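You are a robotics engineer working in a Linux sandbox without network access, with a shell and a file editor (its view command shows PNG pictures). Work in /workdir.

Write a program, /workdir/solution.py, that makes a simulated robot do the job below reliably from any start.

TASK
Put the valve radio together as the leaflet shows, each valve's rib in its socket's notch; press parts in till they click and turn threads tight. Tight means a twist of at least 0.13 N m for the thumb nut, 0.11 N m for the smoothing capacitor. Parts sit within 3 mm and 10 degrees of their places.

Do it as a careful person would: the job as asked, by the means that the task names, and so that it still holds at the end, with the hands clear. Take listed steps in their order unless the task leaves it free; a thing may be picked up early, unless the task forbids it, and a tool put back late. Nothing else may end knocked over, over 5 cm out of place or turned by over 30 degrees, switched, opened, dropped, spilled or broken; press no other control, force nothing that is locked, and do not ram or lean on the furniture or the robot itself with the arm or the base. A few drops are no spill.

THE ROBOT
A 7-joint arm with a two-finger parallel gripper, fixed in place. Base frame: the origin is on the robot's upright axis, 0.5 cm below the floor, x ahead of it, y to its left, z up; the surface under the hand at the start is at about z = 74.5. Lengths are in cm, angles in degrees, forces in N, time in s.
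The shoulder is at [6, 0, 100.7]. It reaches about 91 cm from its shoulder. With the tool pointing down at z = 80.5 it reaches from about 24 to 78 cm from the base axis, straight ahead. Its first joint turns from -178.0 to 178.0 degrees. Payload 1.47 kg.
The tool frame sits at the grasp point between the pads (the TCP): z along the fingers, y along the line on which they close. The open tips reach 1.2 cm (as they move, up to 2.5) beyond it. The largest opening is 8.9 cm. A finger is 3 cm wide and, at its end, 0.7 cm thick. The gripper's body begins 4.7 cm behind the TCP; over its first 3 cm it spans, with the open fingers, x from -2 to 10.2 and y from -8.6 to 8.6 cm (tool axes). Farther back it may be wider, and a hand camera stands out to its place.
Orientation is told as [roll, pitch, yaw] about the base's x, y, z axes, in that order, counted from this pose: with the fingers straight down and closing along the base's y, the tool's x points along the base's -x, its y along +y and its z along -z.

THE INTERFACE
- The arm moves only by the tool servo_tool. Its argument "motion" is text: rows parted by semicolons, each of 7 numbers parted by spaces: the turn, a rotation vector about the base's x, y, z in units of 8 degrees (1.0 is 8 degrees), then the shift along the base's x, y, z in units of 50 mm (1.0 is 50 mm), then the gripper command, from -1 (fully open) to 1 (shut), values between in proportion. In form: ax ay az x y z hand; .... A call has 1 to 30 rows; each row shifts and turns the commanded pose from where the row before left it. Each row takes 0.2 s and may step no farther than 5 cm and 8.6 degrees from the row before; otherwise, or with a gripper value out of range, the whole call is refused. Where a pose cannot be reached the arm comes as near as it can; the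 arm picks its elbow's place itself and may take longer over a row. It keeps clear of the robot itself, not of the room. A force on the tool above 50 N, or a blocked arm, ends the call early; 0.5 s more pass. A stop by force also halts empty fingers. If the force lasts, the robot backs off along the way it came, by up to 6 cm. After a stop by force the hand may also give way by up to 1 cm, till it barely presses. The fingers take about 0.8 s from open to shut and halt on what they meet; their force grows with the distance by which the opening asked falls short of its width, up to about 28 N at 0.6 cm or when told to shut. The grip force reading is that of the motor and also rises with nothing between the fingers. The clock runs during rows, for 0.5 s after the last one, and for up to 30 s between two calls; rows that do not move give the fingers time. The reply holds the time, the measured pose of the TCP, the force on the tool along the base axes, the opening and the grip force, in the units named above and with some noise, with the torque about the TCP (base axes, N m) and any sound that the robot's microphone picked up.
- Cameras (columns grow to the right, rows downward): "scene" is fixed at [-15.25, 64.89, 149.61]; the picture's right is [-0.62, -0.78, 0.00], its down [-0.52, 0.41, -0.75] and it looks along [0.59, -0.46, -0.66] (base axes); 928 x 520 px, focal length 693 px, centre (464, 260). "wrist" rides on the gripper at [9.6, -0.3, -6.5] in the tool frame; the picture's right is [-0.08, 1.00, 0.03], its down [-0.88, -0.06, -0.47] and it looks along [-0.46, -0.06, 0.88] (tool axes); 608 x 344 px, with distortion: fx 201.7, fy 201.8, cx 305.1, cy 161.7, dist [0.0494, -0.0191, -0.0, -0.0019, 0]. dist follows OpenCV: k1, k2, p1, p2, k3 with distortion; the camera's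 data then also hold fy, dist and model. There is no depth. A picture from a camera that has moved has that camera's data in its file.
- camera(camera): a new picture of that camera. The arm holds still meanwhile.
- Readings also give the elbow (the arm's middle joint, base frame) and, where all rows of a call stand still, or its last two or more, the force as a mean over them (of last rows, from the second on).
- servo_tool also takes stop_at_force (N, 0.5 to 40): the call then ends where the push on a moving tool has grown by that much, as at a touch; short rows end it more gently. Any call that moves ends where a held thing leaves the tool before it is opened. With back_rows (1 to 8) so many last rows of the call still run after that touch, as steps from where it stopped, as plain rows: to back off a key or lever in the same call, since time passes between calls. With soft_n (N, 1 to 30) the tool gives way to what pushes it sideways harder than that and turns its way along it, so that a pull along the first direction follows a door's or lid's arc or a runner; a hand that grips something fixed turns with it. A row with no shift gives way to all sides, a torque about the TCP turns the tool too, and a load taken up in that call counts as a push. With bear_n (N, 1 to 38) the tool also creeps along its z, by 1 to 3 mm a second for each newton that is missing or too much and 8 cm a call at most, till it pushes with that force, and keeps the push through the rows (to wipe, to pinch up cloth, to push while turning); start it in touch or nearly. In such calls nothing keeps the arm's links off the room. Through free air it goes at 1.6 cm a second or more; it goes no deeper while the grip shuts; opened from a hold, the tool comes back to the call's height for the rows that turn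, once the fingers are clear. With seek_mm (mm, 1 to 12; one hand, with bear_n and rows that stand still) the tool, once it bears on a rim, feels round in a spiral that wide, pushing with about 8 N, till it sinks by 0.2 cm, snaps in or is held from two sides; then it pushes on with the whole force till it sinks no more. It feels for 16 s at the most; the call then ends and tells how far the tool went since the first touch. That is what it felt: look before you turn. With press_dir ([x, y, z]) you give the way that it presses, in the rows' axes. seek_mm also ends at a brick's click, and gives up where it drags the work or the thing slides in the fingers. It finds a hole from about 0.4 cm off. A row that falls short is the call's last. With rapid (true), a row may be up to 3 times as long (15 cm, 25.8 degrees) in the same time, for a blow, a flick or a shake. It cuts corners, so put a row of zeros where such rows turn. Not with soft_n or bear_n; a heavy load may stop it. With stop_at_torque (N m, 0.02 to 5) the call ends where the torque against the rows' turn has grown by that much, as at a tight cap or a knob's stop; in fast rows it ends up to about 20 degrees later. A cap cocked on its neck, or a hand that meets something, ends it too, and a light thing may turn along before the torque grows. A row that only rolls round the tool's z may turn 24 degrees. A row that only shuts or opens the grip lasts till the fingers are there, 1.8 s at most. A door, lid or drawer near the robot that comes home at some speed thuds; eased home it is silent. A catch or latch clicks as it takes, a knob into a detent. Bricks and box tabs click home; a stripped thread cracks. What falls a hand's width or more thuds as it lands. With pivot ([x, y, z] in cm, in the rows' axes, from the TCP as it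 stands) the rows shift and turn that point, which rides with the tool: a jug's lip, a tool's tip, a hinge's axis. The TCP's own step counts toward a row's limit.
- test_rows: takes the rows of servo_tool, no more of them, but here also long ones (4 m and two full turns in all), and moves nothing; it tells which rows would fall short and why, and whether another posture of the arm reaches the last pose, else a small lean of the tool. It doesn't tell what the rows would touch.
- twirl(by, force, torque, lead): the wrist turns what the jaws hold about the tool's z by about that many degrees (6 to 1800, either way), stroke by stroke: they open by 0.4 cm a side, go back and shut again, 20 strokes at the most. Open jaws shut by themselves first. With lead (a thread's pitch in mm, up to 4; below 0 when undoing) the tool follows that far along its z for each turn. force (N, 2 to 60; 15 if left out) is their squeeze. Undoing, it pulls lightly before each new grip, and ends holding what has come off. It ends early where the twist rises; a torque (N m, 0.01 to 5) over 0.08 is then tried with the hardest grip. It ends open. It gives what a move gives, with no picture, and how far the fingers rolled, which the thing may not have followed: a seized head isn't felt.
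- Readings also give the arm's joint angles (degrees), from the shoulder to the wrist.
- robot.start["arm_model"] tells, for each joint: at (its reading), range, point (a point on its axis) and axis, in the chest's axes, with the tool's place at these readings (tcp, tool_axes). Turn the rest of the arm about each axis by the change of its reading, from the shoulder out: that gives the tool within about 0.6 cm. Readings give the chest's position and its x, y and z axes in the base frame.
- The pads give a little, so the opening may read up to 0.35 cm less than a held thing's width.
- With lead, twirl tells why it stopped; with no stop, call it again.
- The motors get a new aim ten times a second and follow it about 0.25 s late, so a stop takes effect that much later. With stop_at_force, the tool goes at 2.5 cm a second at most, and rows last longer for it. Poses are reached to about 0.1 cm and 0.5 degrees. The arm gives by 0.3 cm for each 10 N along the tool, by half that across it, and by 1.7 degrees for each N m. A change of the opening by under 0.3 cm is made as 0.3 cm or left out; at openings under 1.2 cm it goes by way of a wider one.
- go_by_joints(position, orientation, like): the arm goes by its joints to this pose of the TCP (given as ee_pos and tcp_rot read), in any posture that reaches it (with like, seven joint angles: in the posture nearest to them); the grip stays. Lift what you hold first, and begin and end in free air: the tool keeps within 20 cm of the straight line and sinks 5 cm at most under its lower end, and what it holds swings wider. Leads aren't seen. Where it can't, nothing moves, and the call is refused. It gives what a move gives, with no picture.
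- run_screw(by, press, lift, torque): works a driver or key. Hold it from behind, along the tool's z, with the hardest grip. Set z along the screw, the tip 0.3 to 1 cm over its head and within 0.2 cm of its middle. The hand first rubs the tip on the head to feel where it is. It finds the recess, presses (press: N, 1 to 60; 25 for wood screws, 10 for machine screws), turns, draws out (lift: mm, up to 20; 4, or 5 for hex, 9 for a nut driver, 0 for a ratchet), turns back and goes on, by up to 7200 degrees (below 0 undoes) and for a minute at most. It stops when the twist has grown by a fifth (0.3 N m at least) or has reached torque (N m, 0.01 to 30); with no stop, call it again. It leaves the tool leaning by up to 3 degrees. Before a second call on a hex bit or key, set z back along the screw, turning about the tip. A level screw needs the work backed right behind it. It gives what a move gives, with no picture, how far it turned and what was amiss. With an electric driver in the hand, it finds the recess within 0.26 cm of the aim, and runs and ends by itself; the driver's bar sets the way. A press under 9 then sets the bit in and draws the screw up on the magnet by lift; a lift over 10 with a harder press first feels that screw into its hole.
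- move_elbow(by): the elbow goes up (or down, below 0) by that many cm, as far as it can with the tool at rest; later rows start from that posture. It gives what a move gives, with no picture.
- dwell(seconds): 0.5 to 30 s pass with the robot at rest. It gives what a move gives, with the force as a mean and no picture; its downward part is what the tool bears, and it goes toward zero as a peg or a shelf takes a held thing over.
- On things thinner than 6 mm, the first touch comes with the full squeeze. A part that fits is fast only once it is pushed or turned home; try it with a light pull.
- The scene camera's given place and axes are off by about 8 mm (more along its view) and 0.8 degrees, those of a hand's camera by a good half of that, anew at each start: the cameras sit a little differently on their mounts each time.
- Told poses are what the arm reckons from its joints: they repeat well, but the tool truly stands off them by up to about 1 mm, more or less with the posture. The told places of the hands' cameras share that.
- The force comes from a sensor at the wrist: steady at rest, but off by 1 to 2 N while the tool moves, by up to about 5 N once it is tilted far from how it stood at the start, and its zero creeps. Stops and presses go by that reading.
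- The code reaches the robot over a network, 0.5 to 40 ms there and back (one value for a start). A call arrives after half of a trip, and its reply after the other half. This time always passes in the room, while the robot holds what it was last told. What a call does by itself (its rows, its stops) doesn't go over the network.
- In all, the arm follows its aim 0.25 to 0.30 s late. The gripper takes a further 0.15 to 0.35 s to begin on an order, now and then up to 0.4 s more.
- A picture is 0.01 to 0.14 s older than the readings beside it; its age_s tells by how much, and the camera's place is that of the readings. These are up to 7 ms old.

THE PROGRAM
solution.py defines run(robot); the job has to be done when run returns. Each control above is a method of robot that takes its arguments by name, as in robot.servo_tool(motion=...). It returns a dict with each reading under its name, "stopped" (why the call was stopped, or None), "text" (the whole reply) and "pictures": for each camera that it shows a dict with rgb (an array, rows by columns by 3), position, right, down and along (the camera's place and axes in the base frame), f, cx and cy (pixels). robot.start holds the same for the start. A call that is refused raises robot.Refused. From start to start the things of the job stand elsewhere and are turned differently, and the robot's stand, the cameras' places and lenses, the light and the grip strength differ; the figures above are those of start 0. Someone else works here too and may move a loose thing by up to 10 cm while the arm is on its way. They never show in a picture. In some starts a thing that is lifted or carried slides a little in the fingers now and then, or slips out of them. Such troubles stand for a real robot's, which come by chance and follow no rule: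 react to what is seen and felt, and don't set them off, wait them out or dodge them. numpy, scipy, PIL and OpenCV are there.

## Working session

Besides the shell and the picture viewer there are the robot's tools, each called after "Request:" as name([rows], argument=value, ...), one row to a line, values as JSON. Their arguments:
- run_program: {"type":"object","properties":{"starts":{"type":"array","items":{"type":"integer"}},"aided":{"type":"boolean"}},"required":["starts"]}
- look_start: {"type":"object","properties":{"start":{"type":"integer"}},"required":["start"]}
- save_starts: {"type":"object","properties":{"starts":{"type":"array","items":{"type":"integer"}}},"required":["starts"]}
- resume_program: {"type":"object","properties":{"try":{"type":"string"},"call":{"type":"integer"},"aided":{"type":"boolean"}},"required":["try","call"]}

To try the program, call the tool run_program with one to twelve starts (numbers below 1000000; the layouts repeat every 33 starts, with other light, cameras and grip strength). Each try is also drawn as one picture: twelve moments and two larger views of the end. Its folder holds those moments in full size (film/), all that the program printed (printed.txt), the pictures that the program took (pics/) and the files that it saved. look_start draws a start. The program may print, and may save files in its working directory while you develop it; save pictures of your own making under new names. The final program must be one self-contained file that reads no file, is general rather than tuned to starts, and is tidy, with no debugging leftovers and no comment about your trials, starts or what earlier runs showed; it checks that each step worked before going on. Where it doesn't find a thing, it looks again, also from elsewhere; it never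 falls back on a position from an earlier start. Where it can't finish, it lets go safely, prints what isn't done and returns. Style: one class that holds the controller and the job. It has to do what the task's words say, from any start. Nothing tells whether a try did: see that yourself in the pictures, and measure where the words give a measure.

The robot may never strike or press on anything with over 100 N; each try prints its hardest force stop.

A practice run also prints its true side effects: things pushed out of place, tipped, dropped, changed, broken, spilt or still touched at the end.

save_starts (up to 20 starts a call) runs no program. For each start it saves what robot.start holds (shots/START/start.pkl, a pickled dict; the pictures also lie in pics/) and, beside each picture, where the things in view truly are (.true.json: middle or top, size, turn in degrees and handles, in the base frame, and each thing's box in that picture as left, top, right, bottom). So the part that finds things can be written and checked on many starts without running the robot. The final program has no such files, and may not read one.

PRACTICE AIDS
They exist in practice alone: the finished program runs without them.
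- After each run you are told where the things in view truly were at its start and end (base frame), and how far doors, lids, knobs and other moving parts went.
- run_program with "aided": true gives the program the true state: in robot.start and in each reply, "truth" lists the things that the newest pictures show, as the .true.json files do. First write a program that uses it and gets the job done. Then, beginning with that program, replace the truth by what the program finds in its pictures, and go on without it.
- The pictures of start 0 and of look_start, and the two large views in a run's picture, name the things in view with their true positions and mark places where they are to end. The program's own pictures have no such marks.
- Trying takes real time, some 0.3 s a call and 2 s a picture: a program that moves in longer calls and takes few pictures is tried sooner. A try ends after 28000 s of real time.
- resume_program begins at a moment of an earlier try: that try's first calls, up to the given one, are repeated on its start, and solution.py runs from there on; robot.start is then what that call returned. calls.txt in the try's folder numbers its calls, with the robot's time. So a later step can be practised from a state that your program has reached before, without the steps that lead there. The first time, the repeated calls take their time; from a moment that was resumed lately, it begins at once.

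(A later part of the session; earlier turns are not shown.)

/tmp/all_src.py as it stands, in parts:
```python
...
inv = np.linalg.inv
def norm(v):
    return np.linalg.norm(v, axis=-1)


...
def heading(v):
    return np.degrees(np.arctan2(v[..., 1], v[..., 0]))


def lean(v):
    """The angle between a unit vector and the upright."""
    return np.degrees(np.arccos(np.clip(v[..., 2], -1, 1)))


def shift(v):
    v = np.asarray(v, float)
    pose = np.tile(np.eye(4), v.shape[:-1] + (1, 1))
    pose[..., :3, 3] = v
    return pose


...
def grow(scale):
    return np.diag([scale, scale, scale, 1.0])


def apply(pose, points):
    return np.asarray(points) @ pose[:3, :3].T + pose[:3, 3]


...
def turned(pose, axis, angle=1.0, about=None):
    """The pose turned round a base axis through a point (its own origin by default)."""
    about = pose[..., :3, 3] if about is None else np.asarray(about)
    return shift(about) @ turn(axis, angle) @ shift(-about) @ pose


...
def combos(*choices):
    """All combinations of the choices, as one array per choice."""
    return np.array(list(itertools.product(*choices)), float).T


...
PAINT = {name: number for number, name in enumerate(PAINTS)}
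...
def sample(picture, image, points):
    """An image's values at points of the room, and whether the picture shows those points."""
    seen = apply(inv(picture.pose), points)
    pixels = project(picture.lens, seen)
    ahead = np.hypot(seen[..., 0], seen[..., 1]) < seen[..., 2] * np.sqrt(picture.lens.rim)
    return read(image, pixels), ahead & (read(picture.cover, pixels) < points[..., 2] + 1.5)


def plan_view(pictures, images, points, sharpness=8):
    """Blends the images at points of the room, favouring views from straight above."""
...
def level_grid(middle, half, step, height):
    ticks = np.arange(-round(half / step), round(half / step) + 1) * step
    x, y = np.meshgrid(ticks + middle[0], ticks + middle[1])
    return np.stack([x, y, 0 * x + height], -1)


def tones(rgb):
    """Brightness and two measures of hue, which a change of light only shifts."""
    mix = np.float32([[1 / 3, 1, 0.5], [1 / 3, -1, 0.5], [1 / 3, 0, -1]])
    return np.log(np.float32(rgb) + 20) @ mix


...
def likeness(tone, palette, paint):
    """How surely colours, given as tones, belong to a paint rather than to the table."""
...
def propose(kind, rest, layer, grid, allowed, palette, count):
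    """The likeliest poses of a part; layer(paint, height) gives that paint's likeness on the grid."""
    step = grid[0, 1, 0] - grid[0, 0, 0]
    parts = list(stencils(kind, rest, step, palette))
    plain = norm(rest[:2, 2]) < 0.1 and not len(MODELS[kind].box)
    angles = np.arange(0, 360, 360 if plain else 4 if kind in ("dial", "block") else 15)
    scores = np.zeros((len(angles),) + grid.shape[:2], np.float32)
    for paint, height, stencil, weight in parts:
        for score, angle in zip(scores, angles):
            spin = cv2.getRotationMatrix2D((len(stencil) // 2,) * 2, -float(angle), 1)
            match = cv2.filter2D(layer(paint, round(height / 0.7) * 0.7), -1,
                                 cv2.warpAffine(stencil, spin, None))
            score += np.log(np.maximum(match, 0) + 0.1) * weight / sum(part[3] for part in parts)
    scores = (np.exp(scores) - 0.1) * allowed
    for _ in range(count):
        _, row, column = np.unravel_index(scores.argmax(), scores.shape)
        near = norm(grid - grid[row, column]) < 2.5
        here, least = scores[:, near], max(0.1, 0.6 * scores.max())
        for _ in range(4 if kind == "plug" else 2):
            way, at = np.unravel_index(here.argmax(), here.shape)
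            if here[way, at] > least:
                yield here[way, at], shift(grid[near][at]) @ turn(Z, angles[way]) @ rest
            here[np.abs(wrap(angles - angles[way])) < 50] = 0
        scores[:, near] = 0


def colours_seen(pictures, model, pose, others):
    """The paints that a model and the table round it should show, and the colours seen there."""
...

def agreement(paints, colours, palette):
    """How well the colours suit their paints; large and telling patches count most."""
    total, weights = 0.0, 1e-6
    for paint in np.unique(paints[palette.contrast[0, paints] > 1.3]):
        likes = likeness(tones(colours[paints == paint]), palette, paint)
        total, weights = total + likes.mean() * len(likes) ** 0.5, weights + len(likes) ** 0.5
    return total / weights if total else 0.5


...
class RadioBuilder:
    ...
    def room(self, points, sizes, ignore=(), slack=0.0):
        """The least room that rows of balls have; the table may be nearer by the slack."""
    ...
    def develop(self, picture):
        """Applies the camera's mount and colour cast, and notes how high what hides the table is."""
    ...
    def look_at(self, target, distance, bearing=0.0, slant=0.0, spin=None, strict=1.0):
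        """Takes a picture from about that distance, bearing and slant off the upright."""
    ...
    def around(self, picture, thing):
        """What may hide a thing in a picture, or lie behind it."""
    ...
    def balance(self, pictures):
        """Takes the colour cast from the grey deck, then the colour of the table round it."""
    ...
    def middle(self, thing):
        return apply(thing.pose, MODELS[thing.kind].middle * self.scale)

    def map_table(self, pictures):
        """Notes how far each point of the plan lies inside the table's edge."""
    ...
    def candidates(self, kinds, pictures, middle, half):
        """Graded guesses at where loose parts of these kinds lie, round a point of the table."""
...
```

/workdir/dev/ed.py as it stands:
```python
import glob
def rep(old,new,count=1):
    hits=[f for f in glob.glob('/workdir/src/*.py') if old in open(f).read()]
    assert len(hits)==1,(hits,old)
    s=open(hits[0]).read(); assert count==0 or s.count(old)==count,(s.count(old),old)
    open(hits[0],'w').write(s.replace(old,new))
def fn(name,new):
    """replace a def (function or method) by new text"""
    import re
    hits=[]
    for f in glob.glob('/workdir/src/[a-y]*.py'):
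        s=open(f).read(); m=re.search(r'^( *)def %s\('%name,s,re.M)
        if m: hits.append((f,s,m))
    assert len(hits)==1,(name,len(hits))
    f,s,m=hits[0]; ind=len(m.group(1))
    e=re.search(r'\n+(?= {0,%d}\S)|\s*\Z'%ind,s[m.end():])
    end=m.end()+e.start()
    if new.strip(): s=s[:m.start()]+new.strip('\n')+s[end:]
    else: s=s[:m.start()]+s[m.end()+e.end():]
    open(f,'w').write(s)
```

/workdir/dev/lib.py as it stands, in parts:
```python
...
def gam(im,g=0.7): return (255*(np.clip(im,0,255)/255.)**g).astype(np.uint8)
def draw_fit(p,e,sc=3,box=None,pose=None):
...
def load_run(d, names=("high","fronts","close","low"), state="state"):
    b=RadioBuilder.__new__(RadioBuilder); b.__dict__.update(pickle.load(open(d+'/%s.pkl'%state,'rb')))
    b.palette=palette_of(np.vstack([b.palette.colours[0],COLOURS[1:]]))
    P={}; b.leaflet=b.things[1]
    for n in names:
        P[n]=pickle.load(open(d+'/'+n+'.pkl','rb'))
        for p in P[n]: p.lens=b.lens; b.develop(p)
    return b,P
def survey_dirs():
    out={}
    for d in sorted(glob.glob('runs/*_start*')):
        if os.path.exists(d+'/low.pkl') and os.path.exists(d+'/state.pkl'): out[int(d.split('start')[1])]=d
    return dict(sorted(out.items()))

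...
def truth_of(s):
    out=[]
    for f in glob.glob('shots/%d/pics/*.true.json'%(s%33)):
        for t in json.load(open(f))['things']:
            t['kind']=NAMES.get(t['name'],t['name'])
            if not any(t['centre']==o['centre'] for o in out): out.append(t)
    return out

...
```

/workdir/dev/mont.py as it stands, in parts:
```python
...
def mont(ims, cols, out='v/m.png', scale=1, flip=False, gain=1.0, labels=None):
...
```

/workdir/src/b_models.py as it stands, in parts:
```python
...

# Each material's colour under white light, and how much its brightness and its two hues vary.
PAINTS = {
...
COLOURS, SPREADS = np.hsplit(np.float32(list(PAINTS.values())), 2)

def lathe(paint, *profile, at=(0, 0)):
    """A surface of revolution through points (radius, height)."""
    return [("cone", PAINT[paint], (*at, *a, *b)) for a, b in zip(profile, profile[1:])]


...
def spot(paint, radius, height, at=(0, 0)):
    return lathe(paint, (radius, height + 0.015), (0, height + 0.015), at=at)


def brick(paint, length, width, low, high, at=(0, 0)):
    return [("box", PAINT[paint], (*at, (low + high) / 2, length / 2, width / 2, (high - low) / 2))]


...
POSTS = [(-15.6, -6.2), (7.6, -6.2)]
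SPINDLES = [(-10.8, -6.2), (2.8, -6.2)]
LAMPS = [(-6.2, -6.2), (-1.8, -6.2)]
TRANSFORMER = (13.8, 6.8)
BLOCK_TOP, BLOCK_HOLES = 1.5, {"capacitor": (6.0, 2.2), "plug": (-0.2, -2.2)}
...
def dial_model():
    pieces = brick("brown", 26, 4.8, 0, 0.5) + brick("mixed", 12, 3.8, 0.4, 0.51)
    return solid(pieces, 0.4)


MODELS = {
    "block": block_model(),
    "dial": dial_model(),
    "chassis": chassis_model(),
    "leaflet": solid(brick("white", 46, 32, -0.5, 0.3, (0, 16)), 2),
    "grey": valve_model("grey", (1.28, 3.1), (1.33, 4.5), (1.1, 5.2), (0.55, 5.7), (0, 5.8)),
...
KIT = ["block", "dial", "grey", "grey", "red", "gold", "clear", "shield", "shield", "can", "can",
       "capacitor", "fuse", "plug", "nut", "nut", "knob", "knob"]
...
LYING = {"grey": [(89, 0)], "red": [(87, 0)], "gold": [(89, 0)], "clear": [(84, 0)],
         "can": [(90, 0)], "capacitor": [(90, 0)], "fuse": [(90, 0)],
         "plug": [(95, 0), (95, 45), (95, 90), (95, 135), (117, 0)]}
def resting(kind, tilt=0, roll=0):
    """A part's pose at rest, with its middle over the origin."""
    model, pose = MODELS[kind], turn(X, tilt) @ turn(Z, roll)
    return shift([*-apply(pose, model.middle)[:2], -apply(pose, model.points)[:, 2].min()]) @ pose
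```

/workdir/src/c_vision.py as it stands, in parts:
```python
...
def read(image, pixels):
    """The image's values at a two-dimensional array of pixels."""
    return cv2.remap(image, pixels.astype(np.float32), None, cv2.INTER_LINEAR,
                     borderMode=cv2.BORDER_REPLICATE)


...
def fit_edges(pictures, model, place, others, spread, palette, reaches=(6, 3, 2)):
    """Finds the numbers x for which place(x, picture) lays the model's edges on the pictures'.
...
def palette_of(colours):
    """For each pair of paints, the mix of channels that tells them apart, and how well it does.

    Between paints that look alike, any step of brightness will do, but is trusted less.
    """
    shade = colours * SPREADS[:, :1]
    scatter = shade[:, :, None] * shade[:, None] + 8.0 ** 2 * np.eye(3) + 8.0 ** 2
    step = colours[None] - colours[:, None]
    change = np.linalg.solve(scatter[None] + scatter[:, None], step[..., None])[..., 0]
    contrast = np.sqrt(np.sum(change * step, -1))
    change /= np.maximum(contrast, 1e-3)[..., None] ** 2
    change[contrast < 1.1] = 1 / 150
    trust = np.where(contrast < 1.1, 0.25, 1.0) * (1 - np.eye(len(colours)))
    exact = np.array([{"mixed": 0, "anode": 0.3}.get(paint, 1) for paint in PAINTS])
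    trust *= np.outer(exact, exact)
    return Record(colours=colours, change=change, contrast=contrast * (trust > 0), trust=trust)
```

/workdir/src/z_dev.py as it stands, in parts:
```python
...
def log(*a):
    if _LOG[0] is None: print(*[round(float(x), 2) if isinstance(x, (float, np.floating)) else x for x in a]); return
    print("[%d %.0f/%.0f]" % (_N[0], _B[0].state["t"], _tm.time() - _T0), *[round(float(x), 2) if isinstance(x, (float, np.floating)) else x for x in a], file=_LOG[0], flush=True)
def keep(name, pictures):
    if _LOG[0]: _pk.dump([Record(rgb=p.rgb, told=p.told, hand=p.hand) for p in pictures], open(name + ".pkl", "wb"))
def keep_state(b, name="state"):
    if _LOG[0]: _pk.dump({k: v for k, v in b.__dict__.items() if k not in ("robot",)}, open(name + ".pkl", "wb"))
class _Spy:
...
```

```bash
cd /workdir && cat > /tmp/a.py <<'EOF'
exec(open('/workdir/dev/lib.py').read())
D=survey_dirs(); ims=[]
for s,kind in ((11,'dial'),(12,'dial'),(10,'clear'),(2,'fuse')):
    b,P=load_run(D[s]); b.unknown_height=0;b.balance(P['high']+P['close']); [b.develop(p) for p in P['low']]; b.map_table(P['low'])
    if kind=='fuse':
        b.things.append(max(b.candidates(['block'],P['low'],b.chassis.pose[:3,3],50),key=lambda c:c.grade)); m=apply(b.things[-1].pose,(-6,0,0))
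    else: m=[t for t in truth_of(s) if t['kind']==kind][0]['centre']
    C=b.candidates([kind],P['low'],m,18 if kind=='dial' else 7)
    print([(round(float(c.score),2),round(float(c.grade),2),b.middle(c)-m) for c in C])
    c=max(C,key=lambda c:c.grade); v=c.fit.views
    ims+=[draw_fit(*v[i%len(v)],2.8) for i in range(4)]
    g=level_grid(m,18,0.3,b.table+1.4)
    ims.append(cv2.resize(plan_view(P['low'],[likeness(tones(p.image),b.palette,PAINT['brown']) for p in P['low']],g,2)[0]*255,(280,280)))
mont(ims,5)
EOF
rm -f v/m.png; python3 /tmp/a.py
```

```text
[(0.47, 0.59, array([ 1.1 ,  0.31, -0.01])), (0.47, 0.59, array([ 1.1 ,  0.31, -0.01])), (0.45, 0.05, array([17.84,  3.27, -0.04])), (0.45, 0.05, array([17.83,  3.27, -0.04])), (0.38, 0.12, array([ 9.67, 11.58,  0.01])), (0.38, 0.12, array([ 9.67, 11.58,  0.01]))]
[(0.32, 0.06, array([17.44, -1.52,  0.08])), (0.32, 0.06, array([17.45, -1.5 ,  0.07])), (0.32, 0.56, array([-0.12,  0.02, -0.05])), (0.32, 0.56, array([-0.12,  0.02, -0.05])), (0.27, 0.12, array([-17.21,   2.78,   0.02])), (0.27, 0.12, array([-17.21,   2.79,   0.01]))]
[(0.49, 0.18, array([ 1.3 , -0.37,  2.42])), (0.35, 0.16, array([-0.81, -0.52,  2.44])), (0.15, 0.06, array([-4.36, -0.03,  2.42])), (0.55, 0.51, array([-0.68,  0.06,  0.01])), (0.45, 0.55, array([-1.33, -0.02, -0.02])), (0.39, 0.45, array([ 0.53, -0.04,  0.01])), (0.18, 0.03, array([-6.57,  1.  ,  0.03])), (0.15, 0.14, array([-4.3 ,  3.42,  0.14]))]
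[(0.11, 0.04, array([ 2.9 , -6.63,  0.26])), (0.11, 0.04, array([ 2.95, -6.63,  0.26])), (0.58, 0.29, array([-0.09, -0.03,  2.28])), (0.58, 0.29, array([-0.09, -0.03,  2.29]))]
```

View /workdir/v/m.png

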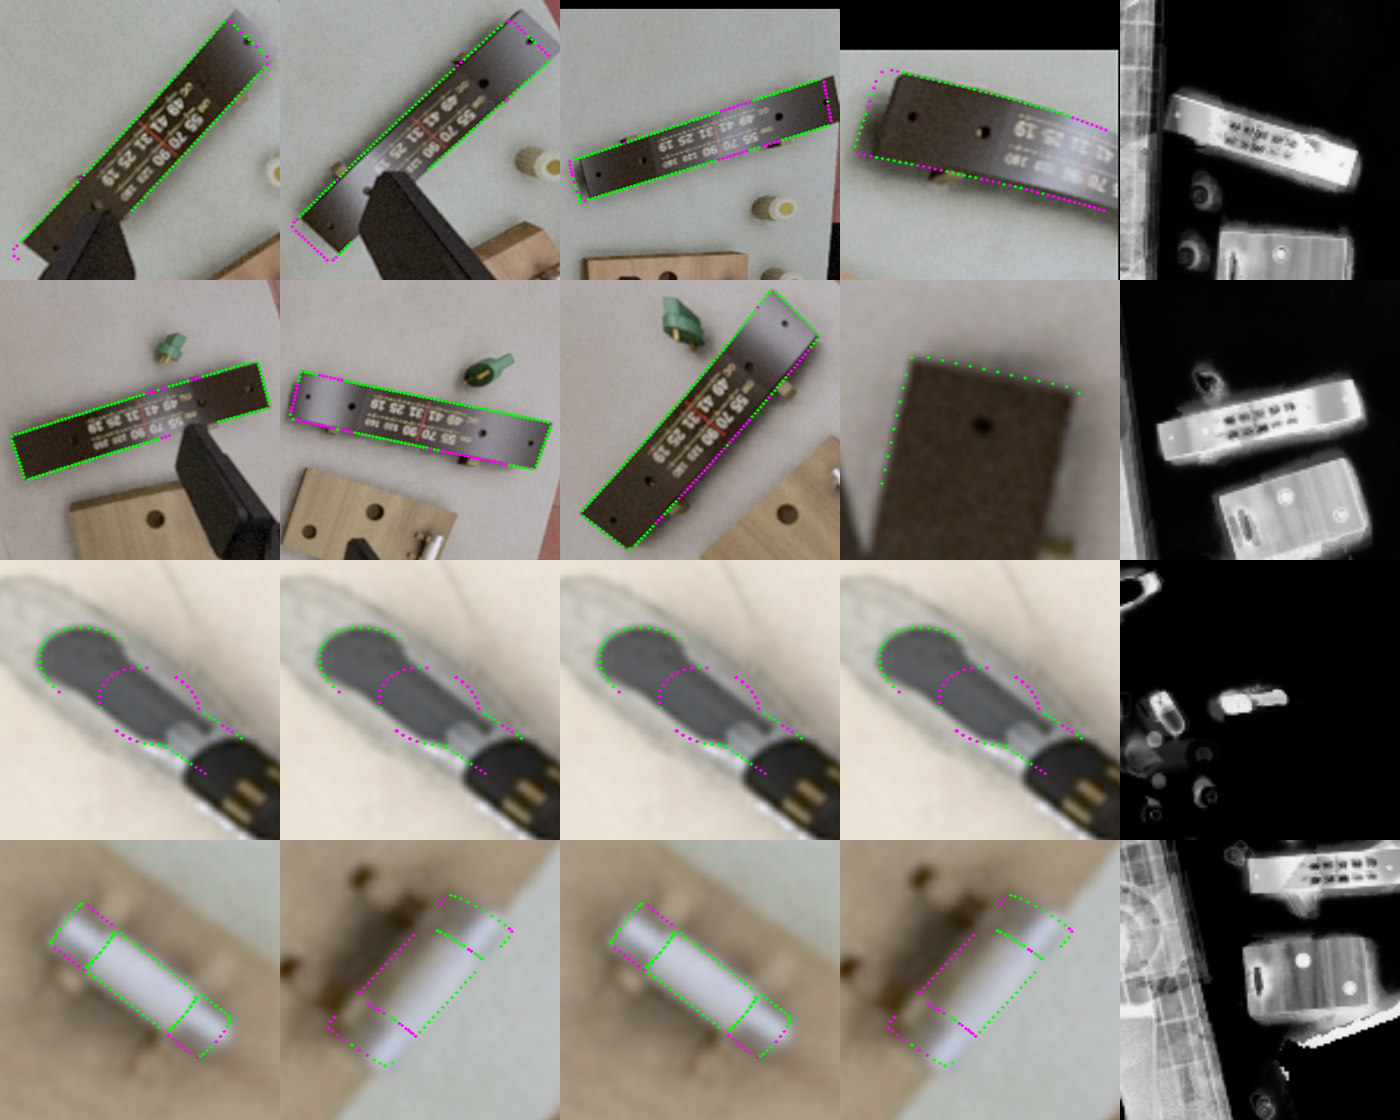

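```bash
cd /workdir && python3 - <<'EOF'
exec(open('/workdir/dev/ed.py').read())
fn('likeness','''
def likeness_chart(colours):
    """For each paint and each colour code, from 0 to 1: how well they suit each other."""
    shades = tones(combos(*[range(2, 256, 4)] * 3).T)
    density = np.exp(-0.5 * norm((shades - tones(colours)[:, None]) / SPREADS[:, None]) ** 2)
    density[PAINT["mixed"]] = 0
    return np.minimum(1, 1.5 * density / (density.max(0) + 0.5 * density[PAINT["table"]] + 0.08))


def colour_codes(colours):
    return np.int32(np.clip(colours / 4, 0, 63)) @ np.int32([4096, 64, 1])
''')
rep("def agreement(paints, colours, palette):","def agreement(paints, colours, palette, chart):")
rep("likeness(tones(colours[paints == paint]), palette, paint)","chart[paint, colour_codes(colours[paints == paint])]")
rep('''brick("mixed", 12, 3.8, 0.4, 0.51)
''','''brick("mixed", 12, 3.8, 0.4, 0.51)
    for x, _ in POSTS + SPINDLES:
        pieces += spot("black", 0.36, 0.5, (x - DIAL[0], 0))
''')
rep("TRANSFORMER = (13.8, 6.8)","TRANSFORMER, DIAL = (13.8, 6.8), (-4.0, -6.2)")
rep('''COLOURS[1:]]))
''','''COLOURS[1:]]))
        self.chart = likeness_chart(self.palette.colours)
''')
s=open('src/z_dev.py').read().replace('("robot",)','("robot","chart")'); open('src/z_dev.py','w').write(s)
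s=open('dev/lib.py').read().replace("b.leaflet=b.things[1]\n","b.leaflet=b.things[1]; b.chart=likeness_chart(b.palette.colours)\n").replace("    return b,P\n","    b.chart=likeness_chart(b.palette.colours); return b,P\n"); open('dev/lib.py','w').write(s)
EOF
cat > src/h_parts.py <<'EOF'
    def middle(self, thing):
        return apply(thing.pose, MODELS[thing.kind].middle * self.scale)

    def refine(self, thing, pictures, reaches=(9, 5, 3, 2), spread=None):
        """A thing's pose as the pictures show it, with a grade from 0 to 1 for how well it fits."""
        model, size, middle = MODELS[thing.kind], grow(self.scale), self.middle(thing)
        pictures = [p for p in pictures if sample(p, p.cover, middle[None, None])[1].all()]
        pictures = sorted(pictures, key=lambda p: norm(p.pose[:3, 3] - middle))[:4]
        if not pictures:
            return Record(kind=thing.kind, pose=thing.pose, grade=0.0, views=0)
        others = [self.around(picture, thing) for picture in pictures]
        tilt = 0.01 if lean(thing.pose[:3, 2]) < 1 else 6
        spread = (1, 1, 0.2, tilt, tilt, 12) if spread is None else spread

        def moved(x):
            return shift(x[:3]) @ turned(thing.pose, x[3:], about=middle)

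        paints, colours = colours_seen(pictures, model, thing.pose @ size, others)
        local = self.palette.colours.copy()
        for paint in np.unique(paints):
            local[paint] = 0.3 * local[paint] + 0.7 * np.median(colours[paints == paint], 0)
        fit = fit_edges(pictures, model, lambda x, picture: inv(picture.pose) @ moved(x) @ size,
                        others, spread, palette_of(local), reaches)
        paints, colours = colours_seen(pictures, model, moved(fit.x) @ size, others)
        grade = fit.support * agreement(paints, colours, self.palette, self.chart)
        return Record(kind=thing.kind, pose=moved(fit.x), grade=grade, views=len(pictures), fit=fit)  #dev
        return Record(kind=thing.kind, pose=moved(fit.x), grade=grade, views=len(pictures))

    def map_table(self, pictures):
        """Notes where the table is bare, and how far each point lies inside its edge."""
        self.plan = level_grid(self.chassis.pose[:2, 3], 75, 0.5, self.table)
        image = plan_view(pictures, [picture.image for picture in pictures], self.plan, 16)[0]
        miss = (tones(cv2.blur(image, (3, 3))) - tones(self.palette.colours[0])) / (0.4, 0.09, 0.11)
        labels = ndimage.label(ndimage.binary_opening(norm(miss) < 1, iterations=3))[0]
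        bare = labels == np.bincount(labels[labels > 0]).argmax()
        top = cv2.fillConvexPoly(0 * np.uint8(bare), cv2.convexHull(cv2.findNonZero(np.uint8(bare))), 1)
        self.inland = (ndimage.distance_transform_edt(top) - ndimage.distance_transform_edt(1 - top)) / 2

    def from_edge(self, points):
        at = (points - self.plan[0, 0]) / 0.5
        return ndimage.map_coordinates(self.inland, [at[..., 1], at[..., 0]], order=1, mode="nearest")

    def grounds(self, grid):
        """The heights at which a part may rest, each with the points of the grid that are open."""
        behind = apply(inv(self.leaflet.pose), grid)
        hidden = (behind[..., 2] < 0) & (np.abs(behind[..., 0]) < 30 - behind[..., 2] / 2)
        grounds = [(0.0, (self.from_edge(grid) > -1.0) & ~hidden)]
        for thing in self.things:
            if thing.kind == "block":
                local = np.abs(apply(inv(thing.pose), grid)) / self.scale
                grounds.append((BLOCK_TOP, np.all(local < MODELS["block"].high, -1)))
        for height, inside in grounds:
            points = grid.reshape(-1, 1, 3) + (height + 1.6) * Z
            inside &= self.room(points, 0.0, slack=99).reshape(inside.shape) > 0.4
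        return [ground for ground in grounds if ground[1].any()]

    def candidates(self, kinds, pictures, middle, half, spare=2):
        """Graded guesses, the best first, at parts of these kinds round a point of the table."""
        grid = level_grid(middle, half, 0.3 if half > 9 else 0.2, self.table)
        codes = [colour_codes(picture.image) for picture in pictures]

        @functools.cache
        def layer(paint, height):
            maps = [self.chart[paint, code] for code in codes]
            return plan_view(pictures, maps, grid + height * Z, 2 if "dial" in kinds else 6)[0]

        found = []
        for kind, (ground, allowed) in itertools.product(set(kinds), self.grounds(grid)):
            for tilt, roll in [(0, 0)] * (kind != "fuse") + LYING.get(kind, []):
                lift = {"dial": 1.27, "fuse": 0.4 * (ground > 0)}.get(kind, 0)
                lift -= 0.85 * (ground > 0 and tilt == 0 and kind in BLOCK_HOLES)
                rest = grow(self.scale) @ shift((ground + lift) * Z) @ resting(kind, tilt, roll)
                for score, pose in propose(kind, rest, layer, grid, allowed, self.palette,
                                           kinds.count(kind) + spare * (ground == 0)):
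                    guess = self.refine(Record(kind=kind, pose=pose @ grow(1 / self.scale)), pictures)
                    guess.rank = guess.grade * score
                    guess.score = score  #dev
                    found.append(guess)
        return sorted(found, key=lambda guess: -guess.rank)

    def missing(self):
        kinds = list(KIT)
        for thing in self.things:
            if thing.kind in kinds:
                kinds.remove(thing.kind)
        return kinds

    def is_new(self, guess):
        """Whether a guess is of a missing kind and clear of the things that are known."""
        model = MODELS[guess.kind]
        spine = np.linspace(0.2, 0.8, 3)[:, None] * (model.high - model.low) * Z + model.low * Z
        spine = apply(guess.pose, spine * self.scale)[None]
        below = [thing for thing in self.things if thing.kind in ("block", "chassis")]
        return guess.kind in self.missing() and self.room(spine, 0.0, below, 99)[0] > 0

    def take_stock(self, pictures, middle, half):
        """Adds the missing things that the pictures show; a doubtful one gets a close look."""
        for least, kinds in ((0.5, KIT[:2]), (0.1, KIT[:2]), (0.52, KIT), (0.2, KIT), (0.1, KIT)):
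            kinds = [kind for kind in self.missing() if kind in kinds]
            for guess in self.candidates(kinds, pictures, middle, half) if kinds else []:
                if guess.grade > least and self.is_new(guess):
                    if guess.grade < 0.5 or guess.views < 2 or guess.kind == "clear":
                        guess = self.close_look(guess)
                    if guess and self.is_new(guess):
                        self.things.append(guess)
                        log("stock", guess.kind, guess.grade, self.middle(guess), lean(guess.pose[:3, 2]))  #dev

    def close_views(self, thing):
        """Pictures from near by, towards a lying part's two ends or from both sides."""
        middle, axis = self.middle(thing), thing.pose[:3, 2]
        bearing = heading(axis) if lean(axis) > 45 else heading(middle - self.shoulder) + 90
        distance = 13 + 0.6 * norm(MODELS[thing.kind].high - MODELS[thing.kind].middle)
        return [self.look_at(middle, distance, bearing, slant) for slant in (28, -28)]

    def close_look(self, guess):
        """The thing that is near a guess, if close pictures show one of its kind."""
        pictures = self.close_views(guess)
        found = self.candidates([guess.kind], pictures, self.middle(guess), 16 if guess.kind in KIT[:2] else 8, 0)
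        keep_look(self, guess, pictures, found)  #dev
        if found and found[0].grade > LEAST_GRADE.get(guess.kind, 0.35):
            found[0].pictures = pictures
            return found[0]
        return None

    def survey(self, offset=0.0):
        """Looks over the table round the chassis, row by row, for whatever is missing."""
        spots = [(x * way + offset, y + offset / 2, 0) for y, way in ((-10, 1), (7, -1), (24, 1))
                 for x in (-46, -24, -2, 20, 42)]
        spots = apply(self.chassis.pose, spots)
        pictures = [self.look_at(spot, 26) for spot in spots[self.from_edge(spots) > -6]]
        keep("low", pictures); keep_state(self)  #dev
        self.map_table(pictures + self.overview)
        self.take_stock(pictures, self.chassis.pose[:3, 3], 64)

EOF
cat >> src/b_models.py <<'EOF'
LEAST_GRADE = {"fuse": 0.25, "clear": 0.3}


EOF
cat >> src/z_dev.py <<'EOF'
def keep_look(b, guess, pictures, found):
    log("look", guess.kind, [(round(float(c.score), 2), round(float(c.grade), 2), int(lean(c.pose[:3, 2]))) for c in found[:4]], b.middle(found[0]) if found else None)
    keep("look%04d_%s" % (_N[0], guess.kind), pictures)
EOF
cat > dev/det.py <<'EOF'
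import os; os.environ['OMP_NUM_THREADS']=os.environ['OPENBLAS_NUM_THREADS']='1'
exec(open('/workdir/dev/lib.py').read()); cv2.setNumThreads(1)
D=survey_dirs(); log=lambda *a:None
def one(s):
    b,P=load_run(D[s]); T=truth_of(s); t0=time.time(); b.unknown_height=0; b.things=b.things[:2]
    b.balance(P['high']+P['close']); [b.develop(p) for p in P['low']]; b.map_table(P['low']+P['high']); looks=[]
    err=lambda c:min([norm(b.middle(c)-t['centre']) for t in T if t['kind']==c.kind] or [-1])
    def cl(g):
        ok=err(g)<2.5 and (g.kind!='fuse' or g.pose[2,3]>b.table+1.5); looks.append((g.kind,round(g.grade,2),'' if ok else 'FALSE')); return g if ok else None
    b.close_look=cl
    b.take_stock(P['low'],b.chassis.pose[:3,3],64)
    print(s,'missing',b.missing(),'bad',[(c.kind,round(err(c),1),round(c.grade,2)) for c in b.things[2:] if err(c)>0.3],'looks',' '.join('%s%s%s'%l for l in looks),'%.0f'%(time.time()-t0),flush=True)
np.set_printoptions(legacy='1.25')
from multiprocessing import Pool
with Pool(2) as p: R=p.map(one,list(map(int,sys.argv[1:])) or list(D),1)
EOF
python3 dev/det.py
```

```text
1 missing [] bad [] looks can0.83 clear0.74 fuse0.29 knob0.44 21
0 missing ['clear'] bad [('gold', 0.5, 0.41), ('grey', 0.7, 0.21)] looks shield0.49 knob0.46 fuse0.45 can0.5 gold0.41 grey0.21 clear0.19FALSE clear0.17FALSE 32
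2 missing ['can', 'knob'] bad [] looks dial0.48 grey0.69 clear0.56 fuse0.35 nut0.47 can0.3FALSE can0.3FALSE can0.19FALSE can0.17FALSE can0.17FALSE can0.14FALSE can0.12FALSE 31
3 missing ['clear'] bad [] looks fuse0.52FALSE fuse0.51FALSE capacitor0.44 plug0.49 shield0.42 knob0.46 knob0.44 fuse0.38 shield0.37 can0.46 clear0.35FALSE clear0.35FALSE clear0.18FALSE clear0.11FALSE 38
4 missing [] bad [] looks knob0.89 shield0.54 fuse0.31 clear0.48 knob0.43 26
5 missing [] bad [] looks clear0.67 fuse0.48 knob0.5 23
6 missing ['clear'] bad [('dial', 1.0, 0.47)] looks dial0.47 shield0.74 nut0.49 fuse0.32 nut0.45 clear0.31FALSE clear0.25FALSE clear0.2FALSE clear0.31FALSE clear0.26FALSE clear0.21FALSE clear0.13FALSE 30
7 missing [] bad [] looks clear0.61 grey0.47 fuse0.36 25
8 missing [] bad [('can', 0.3, 0.81)] looks grey0.66 shield0.56 clear0.68 shield0.56 nut0.39 knob0.45 knob0.44 fuse0.3 24
9 missing [] bad [] looks red0.73 clear0.63 shield0.47 capacitor0.5 shield0.35 fuse0.31 knob0.37 nut0.45 28
10 missing ['knob'] bad [] looks clear0.86 shield0.45 fuse0.46 23
11 missing ['clear'] bad [('dial', 1.1, 0.51), ('grey', 0.5, 0.38)] looks red0.8 gold0.76 fuse0.34 knob0.38 grey0.38 knob0.35 clear0.36FALSE clear0.24FALSE clear0.31FALSE clear0.2FALSE clear0.36FALSE clear0.24FALSE clear0.31FALSE clear0.2FALSE clear0.17FALSE 32
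12 missing ['dial', 'clear'] bad [] looks dial0.27FALSE dial0.26FALSE dial0.2FALSE dial0.19FALSE fuse0.38 dial0.27FALSE dial0.26FALSE dial0.27FALSE dial0.26FALSE dial0.2FALSE dial0.19FALSE clear0.15FALSE clear0.17FALSE clear0.15FALSE clear0.13FALSE clear0.15FALSE 41
19 missing ['clear'] bad [] looks dial0.47 shield0.52 knob0.54 can0.49 shield0.36 fuse0.35 clear0.13FALSE clear0.11FALSE clear0.1FALSE 36
```

```bash
cd /workdir && cat > dev/diag.py <<'EOF'
exec(open('/workdir/dev/lib.py').read())
D=survey_dirs(); ims=[];L=[]
for a in sys.argv[1:]:
    s,kind=a.split(':'); s=int(s)
    b,P=load_run(D[s]); b.things=b.things[:2]; b.unknown_height=0;b.balance(P['high']+P['close']); [b.develop(p) for p in P['low']]; b.map_table(P['low']+P['high'])
    R=[]
    for t in truth_of(s):
        if t['kind']==kind:
            m=np.array(t['centre']); h=18 if kind=='dial' else 7
            C=[c for c in b.candidates([kind],P['low'],m,max(h,9.5)) if norm(b.middle(c)-m)<3]
            R.append((C[0].rank if C else 0,m,C))
    _,m,C=min(R,key=lambda r:r[0])
    print(a,'edge %.1f'%b.from_edge(m[None])[0],[(round(float(c.score),2),round(float(c.grade),2),round(float(norm(b.middle(c)-m)),1)) for c in C])
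    g=level_grid(m,h,h/90,b.table+1.5); ims.append(gam(plan_view(P['low'],[p.image for p in P['low']],g,6)[0]));L+=[a,'','','']
    ims.append(draw_fit(*C[0].fit.views[0],1.8) if C else ims[-1]*0)
    for paint in {'clear':('black','anode'),'knob':('brass','cream'),'dial':('brown','black'),'can':('copper','brown')}.get(kind,('black',kind)):
        ims.append(plan_view(P['low'],[b.chart[PAINT[paint],colour_codes(p.image)] for p in P['low']],g,6)[0]*255)
mont(ims,8,labels=L)
EOF
rm -f v/m.png; python3 dev/diag.py 0:clear 3:clear 6:clear 12:clear 19:clear 0:grey 2:can 2:knob 10:knob 12:dial 6:dial 0:gold
```

```text
0:clear edge 32.0 [(0.36, 0.63, 0.2), (0.4, 0.18, 2.7), (0.3, 0.18, 0.6)]
3:clear edge 10.3 [(0.43, 0.73, 0.3), (0.33, 0.16, 2.9)]
6:clear edge 20.2 [(0.32, 0.65, 0.1), (0.24, 0.38, 0.9), (0.2, 0.22, 1.7), (0.25, 0.14, 2.7), (0.17, 0.14, 2.7)]
12:clear edge 34.7 [(0.28, 0.21, 2.1), (0.29, 0.14, 1.5), (0.24, 0.15, 2.4), (0.25, 0.14, 1.8), (0.28, 0.11, 2.5)]
19:clear edge 12.8 [(0.32, 0.38, 0.7), (0.2, 0.22, 1.8), (0.19, 0.16, 2.8)]
0:grey edge 18.0 [(0.41, 0.24, 0.7), (0.44, 0.16, 2.5), (0.4, 0.12, 1.6)]
2:can edge 6.9 [(0.32, 0.24, 1.2), (0.24, 0.13, 1.5), (0.31, 0.09, 2.6), (0.31, 0.09, 2.6)]
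2:knob edge 2.9 [(0.18, 0.3, 0.1), (0.12, 0.05, 2.6)]
10:knob edge 25.2 [(0.25, 0.46, 0.1)]
12:dial edge 18.4 [(0.26, 0.51, 0.1), (0.26, 0.51, 0.1)]
6:dial edge 23.4 [(0.45, 0.47, 1.0), (0.45, 0.47, 1.0), (0.33, 0.34, 1.6), (0.33, 0.34, 1.7)]
0:gold edge 35.2 [(0.45, 0.42, 0.5), (0.44, 0.34, 1.9), (0.23, 0.35, 1.9), (0.41, 0.07, 1.8), (0.2, 0.15, 1.9), (0.21, 0.13, 2.3), (0.17, 0.12, 2.2)]
```

View /workdir/v/m.png

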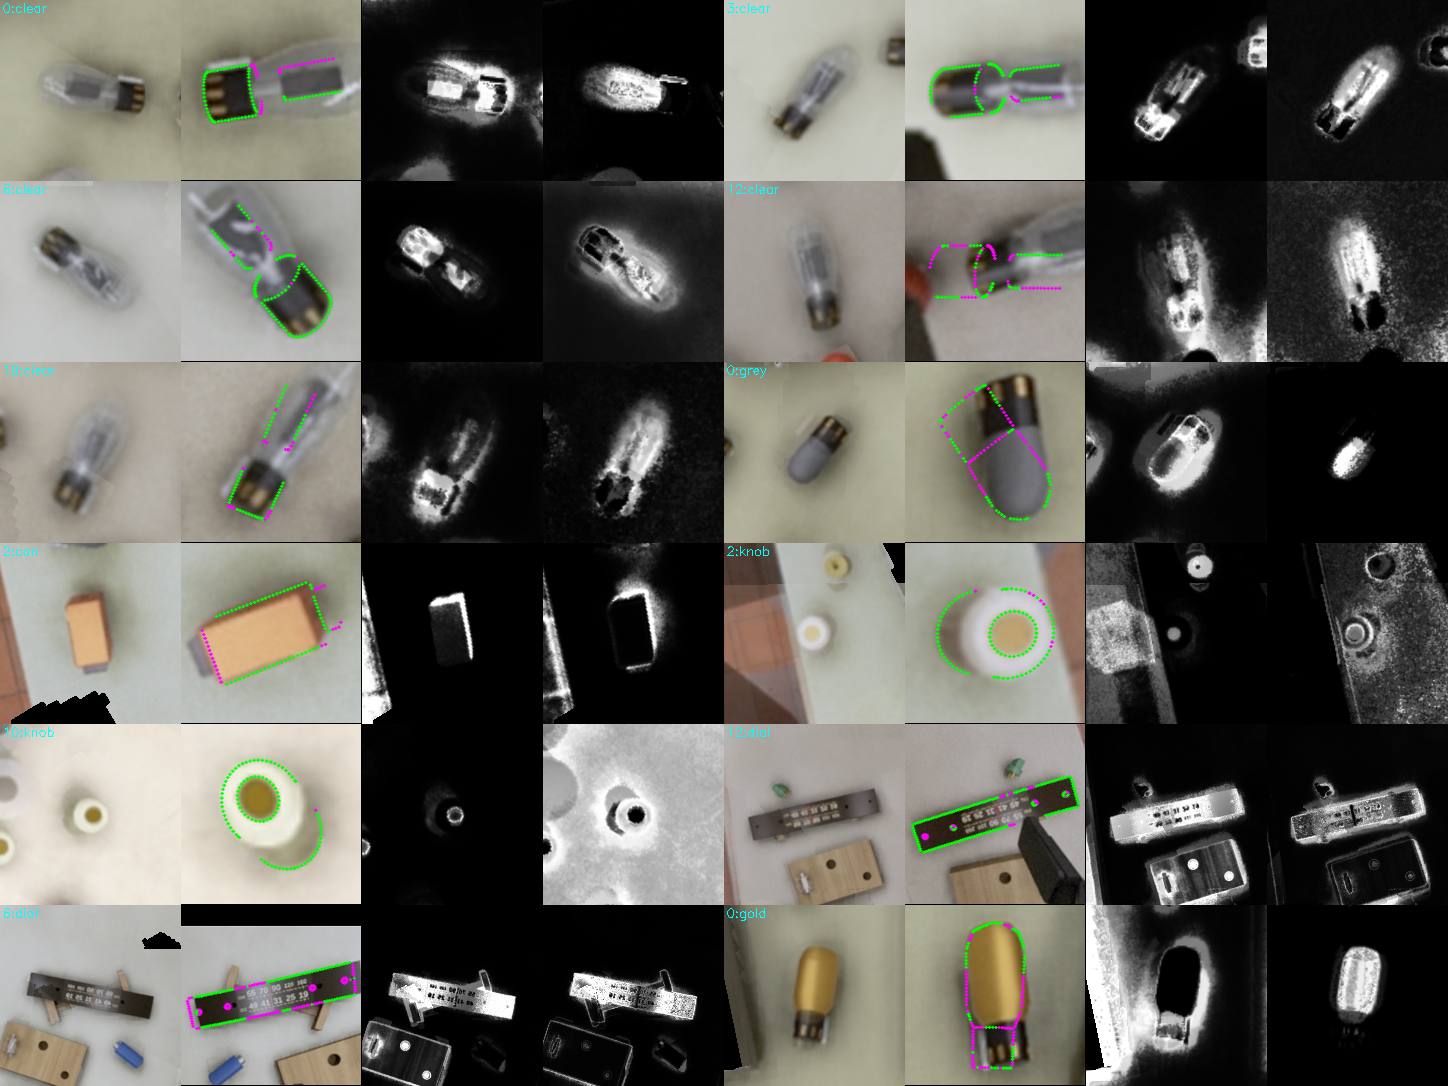

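```bash
cd /workdir && python3 - <<'EOF'
exec(open('/workdir/dev/ed.py').read())
s=open('src/b_models.py').read()
a=s.index("# Each material's colour"); b=s.index('def lathe')
s=s[:a]+'''# A colour's tones are logarithms: of its brightness, of red to green, and of yellow to blue.
TONE_MIX = np.float32([[1 / 3, 1, 0.5], [1 / 3, -1, 0.5], [1 / 3, 0, -1]])
# The range of each material's tones under white light. "mixed" marks what has no telling colour.
PAINTS = {
    "table": ((4.85, 5.55), (-0.03, 0.03), (-0.04, 0.04)),
    "deck": ((4.54, 5.34), (-0.04, 0.04), (-0.06, 0.06)),
    "black": ((3.10, 4.35), (-0.12, 0.25), (-0.25, 0.60)),
    "brown": ((3.10, 4.45), (-0.08, 0.40), (-0.20, 0.55)),
    "white": ((5.10, 5.70), (-0.06, 0.06), (-0.15, 0.07)),
    "slate": ((4.50, 5.20), (-0.08, 0.04), (-0.20, 0.00)),
    "grey": ((4.25, 5.10), (-0.10, 0.04), (-0.22, 0.00)),
    "red": ((3.80, 5.00), (0.55, 1.40), (0.05, 1.15)),
    "gold": ((4.10, 5.35), (0.04, 0.36), (0.42, 1.65)),
    "brass": ((4.25, 5.55), (0.00, 0.38), (0.30, 1.45)),
    "copper": ((3.90, 5.45), (0.22, 0.78), (0.33, 1.35)),
    "blue": ((3.90, 5.40), (-0.75, -0.08), (-1.10, -0.25)),
    "green": ((3.60, 5.10), (-0.75, -0.12), (-0.15, 0.45)),
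    "cream": ((5.05, 5.70), (-0.04, 0.09), (-0.03, 0.24)),
    "steel": ((4.75, 5.70), (-0.05, 0.05), (-0.15, 0.07)),
    "glass": ((4.50, 5.40), (-0.05, 0.05), (-0.08, 0.08)),
    "anode": ((4.10, 4.90), (-0.06, 0.06), (-0.12, 0.08)),
    "wood": ((4.55, 5.35), (0.05, 0.32), (0.17, 0.58)),
    "mixed": ((3.00, 5.60), (-1.00, 1.00), (-1.00, 1.00)),
}
PAINT = {name: number for number, name in enumerate(PAINTS)}
RANGES = np.float32(list(PAINTS.values()))
COLOURS = np.exp(RANGES.mean(2) @ inv(TONE_MIX)) - 20


'''+s[b:]
open('src/b_models.py','w').write(s)
rep("colours * SPREADS[:, :1]","colours * np.diff(RANGES[:, 0]) * 0.28")
fn('tones','''
def tones(rgb):
    return np.log(np.float32(rgb) + 20) @ TONE_MIX
''')
fn('likeness_chart','''
def likeness_chart(table):
    """For each paint and each colour code, from 0 to 1: how well they suit each other."""
    shades = tones(combos(*[range(2, 256, 4)] * 3).T)

    def within(low, high):
        depth = np.minimum(shades - low, high - shades) / np.float32([0.3, 0.07, 0.1])
        return np.clip(depth + 0.5, 0, 1).prod(1)

    bare = within(tones(table) - (0.5, 0.045, 0.06), tones(table) + (0.2, 0.045, 0.09))
    return np.float32([within(*ranges.T) * (1 - 0.85 * bare) for ranges in RANGES])
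''')
rep("likeness_chart(self.palette.colours)","likeness_chart(table)")
rep('4 if kind == "plug" else 2','4 if kind in ("plug", "clear") else 2')
s=open('dev/lib.py').read().replace("likeness_chart(b.palette.colours)","likeness_chart(b.palette.colours[0])"); open('dev/lib.py','w').write(s)
EOF
python3 dev/det.py
```

```text
1 missing [] bad [] looks can0.78 clear0.66 knob0.46 knob0.31 fuse0.29 23
0 missing [] bad [] looks clear0.66 shield0.4 knob0.45 shield0.37 fuse0.41 26
2 missing [] bad [] looks dial0.49 grey0.69 clear0.53 can0.69 knob0.43 nut0.47 nut0.47 fuse0.3 knob0.29 28
3 missing [] bad [] looks clear0.7 fuse0.58FALSE fuse0.54FALSE fuse0.58FALSE fuse0.54FALSE capacitor0.48 knob0.49 plug0.5 can0.5 knob0.45 shield0.33 shield0.29 fuse0.35 37
4 missing [] bad [] looks knob0.78 shield0.5 clear0.45 knob0.43 fuse0.31 28
5 missing [] bad [] looks clear0.57 shield0.32 fuse0.36 knob0.46 shield0.25 26
6 missing [] bad [] looks shield0.68 clear0.62 nut0.45 knob0.4 nut0.41 knob0.39 fuse0.32 26
7 missing [] bad [] looks grey0.47 clear0.46 grey0.4 fuse0.36 knob0.38 knob0.35 28
8 missing [] bad [] looks grey0.63 shield0.65 clear0.65 shield0.61 nut0.44 fuse0.31 knob0.35 knob0.33 25
9 missing [] bad [] looks red0.8 clear0.65 capacitor0.48 shield0.39 shield0.3 knob0.35 nut0.39 fuse0.29 30
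10 missing [] bad [] looks clear0.85 shield0.33 shield0.36 fuse0.4 22
11 missing [] bad [('dial', 1.1, 0.56)] looks red0.84 gold0.82 clear0.65 shield0.39 fuse0.3 knob0.29 knob0.28 27
12 missing [] bad [] looks clear0.65 shield0.35 fuse0.3 shield0.25 knob0.31 knob0.26 30
19 missing [] bad [] looks dial0.42 shield0.46 knob0.5 clear0.5 fuse0.36 shield0.29 35
```

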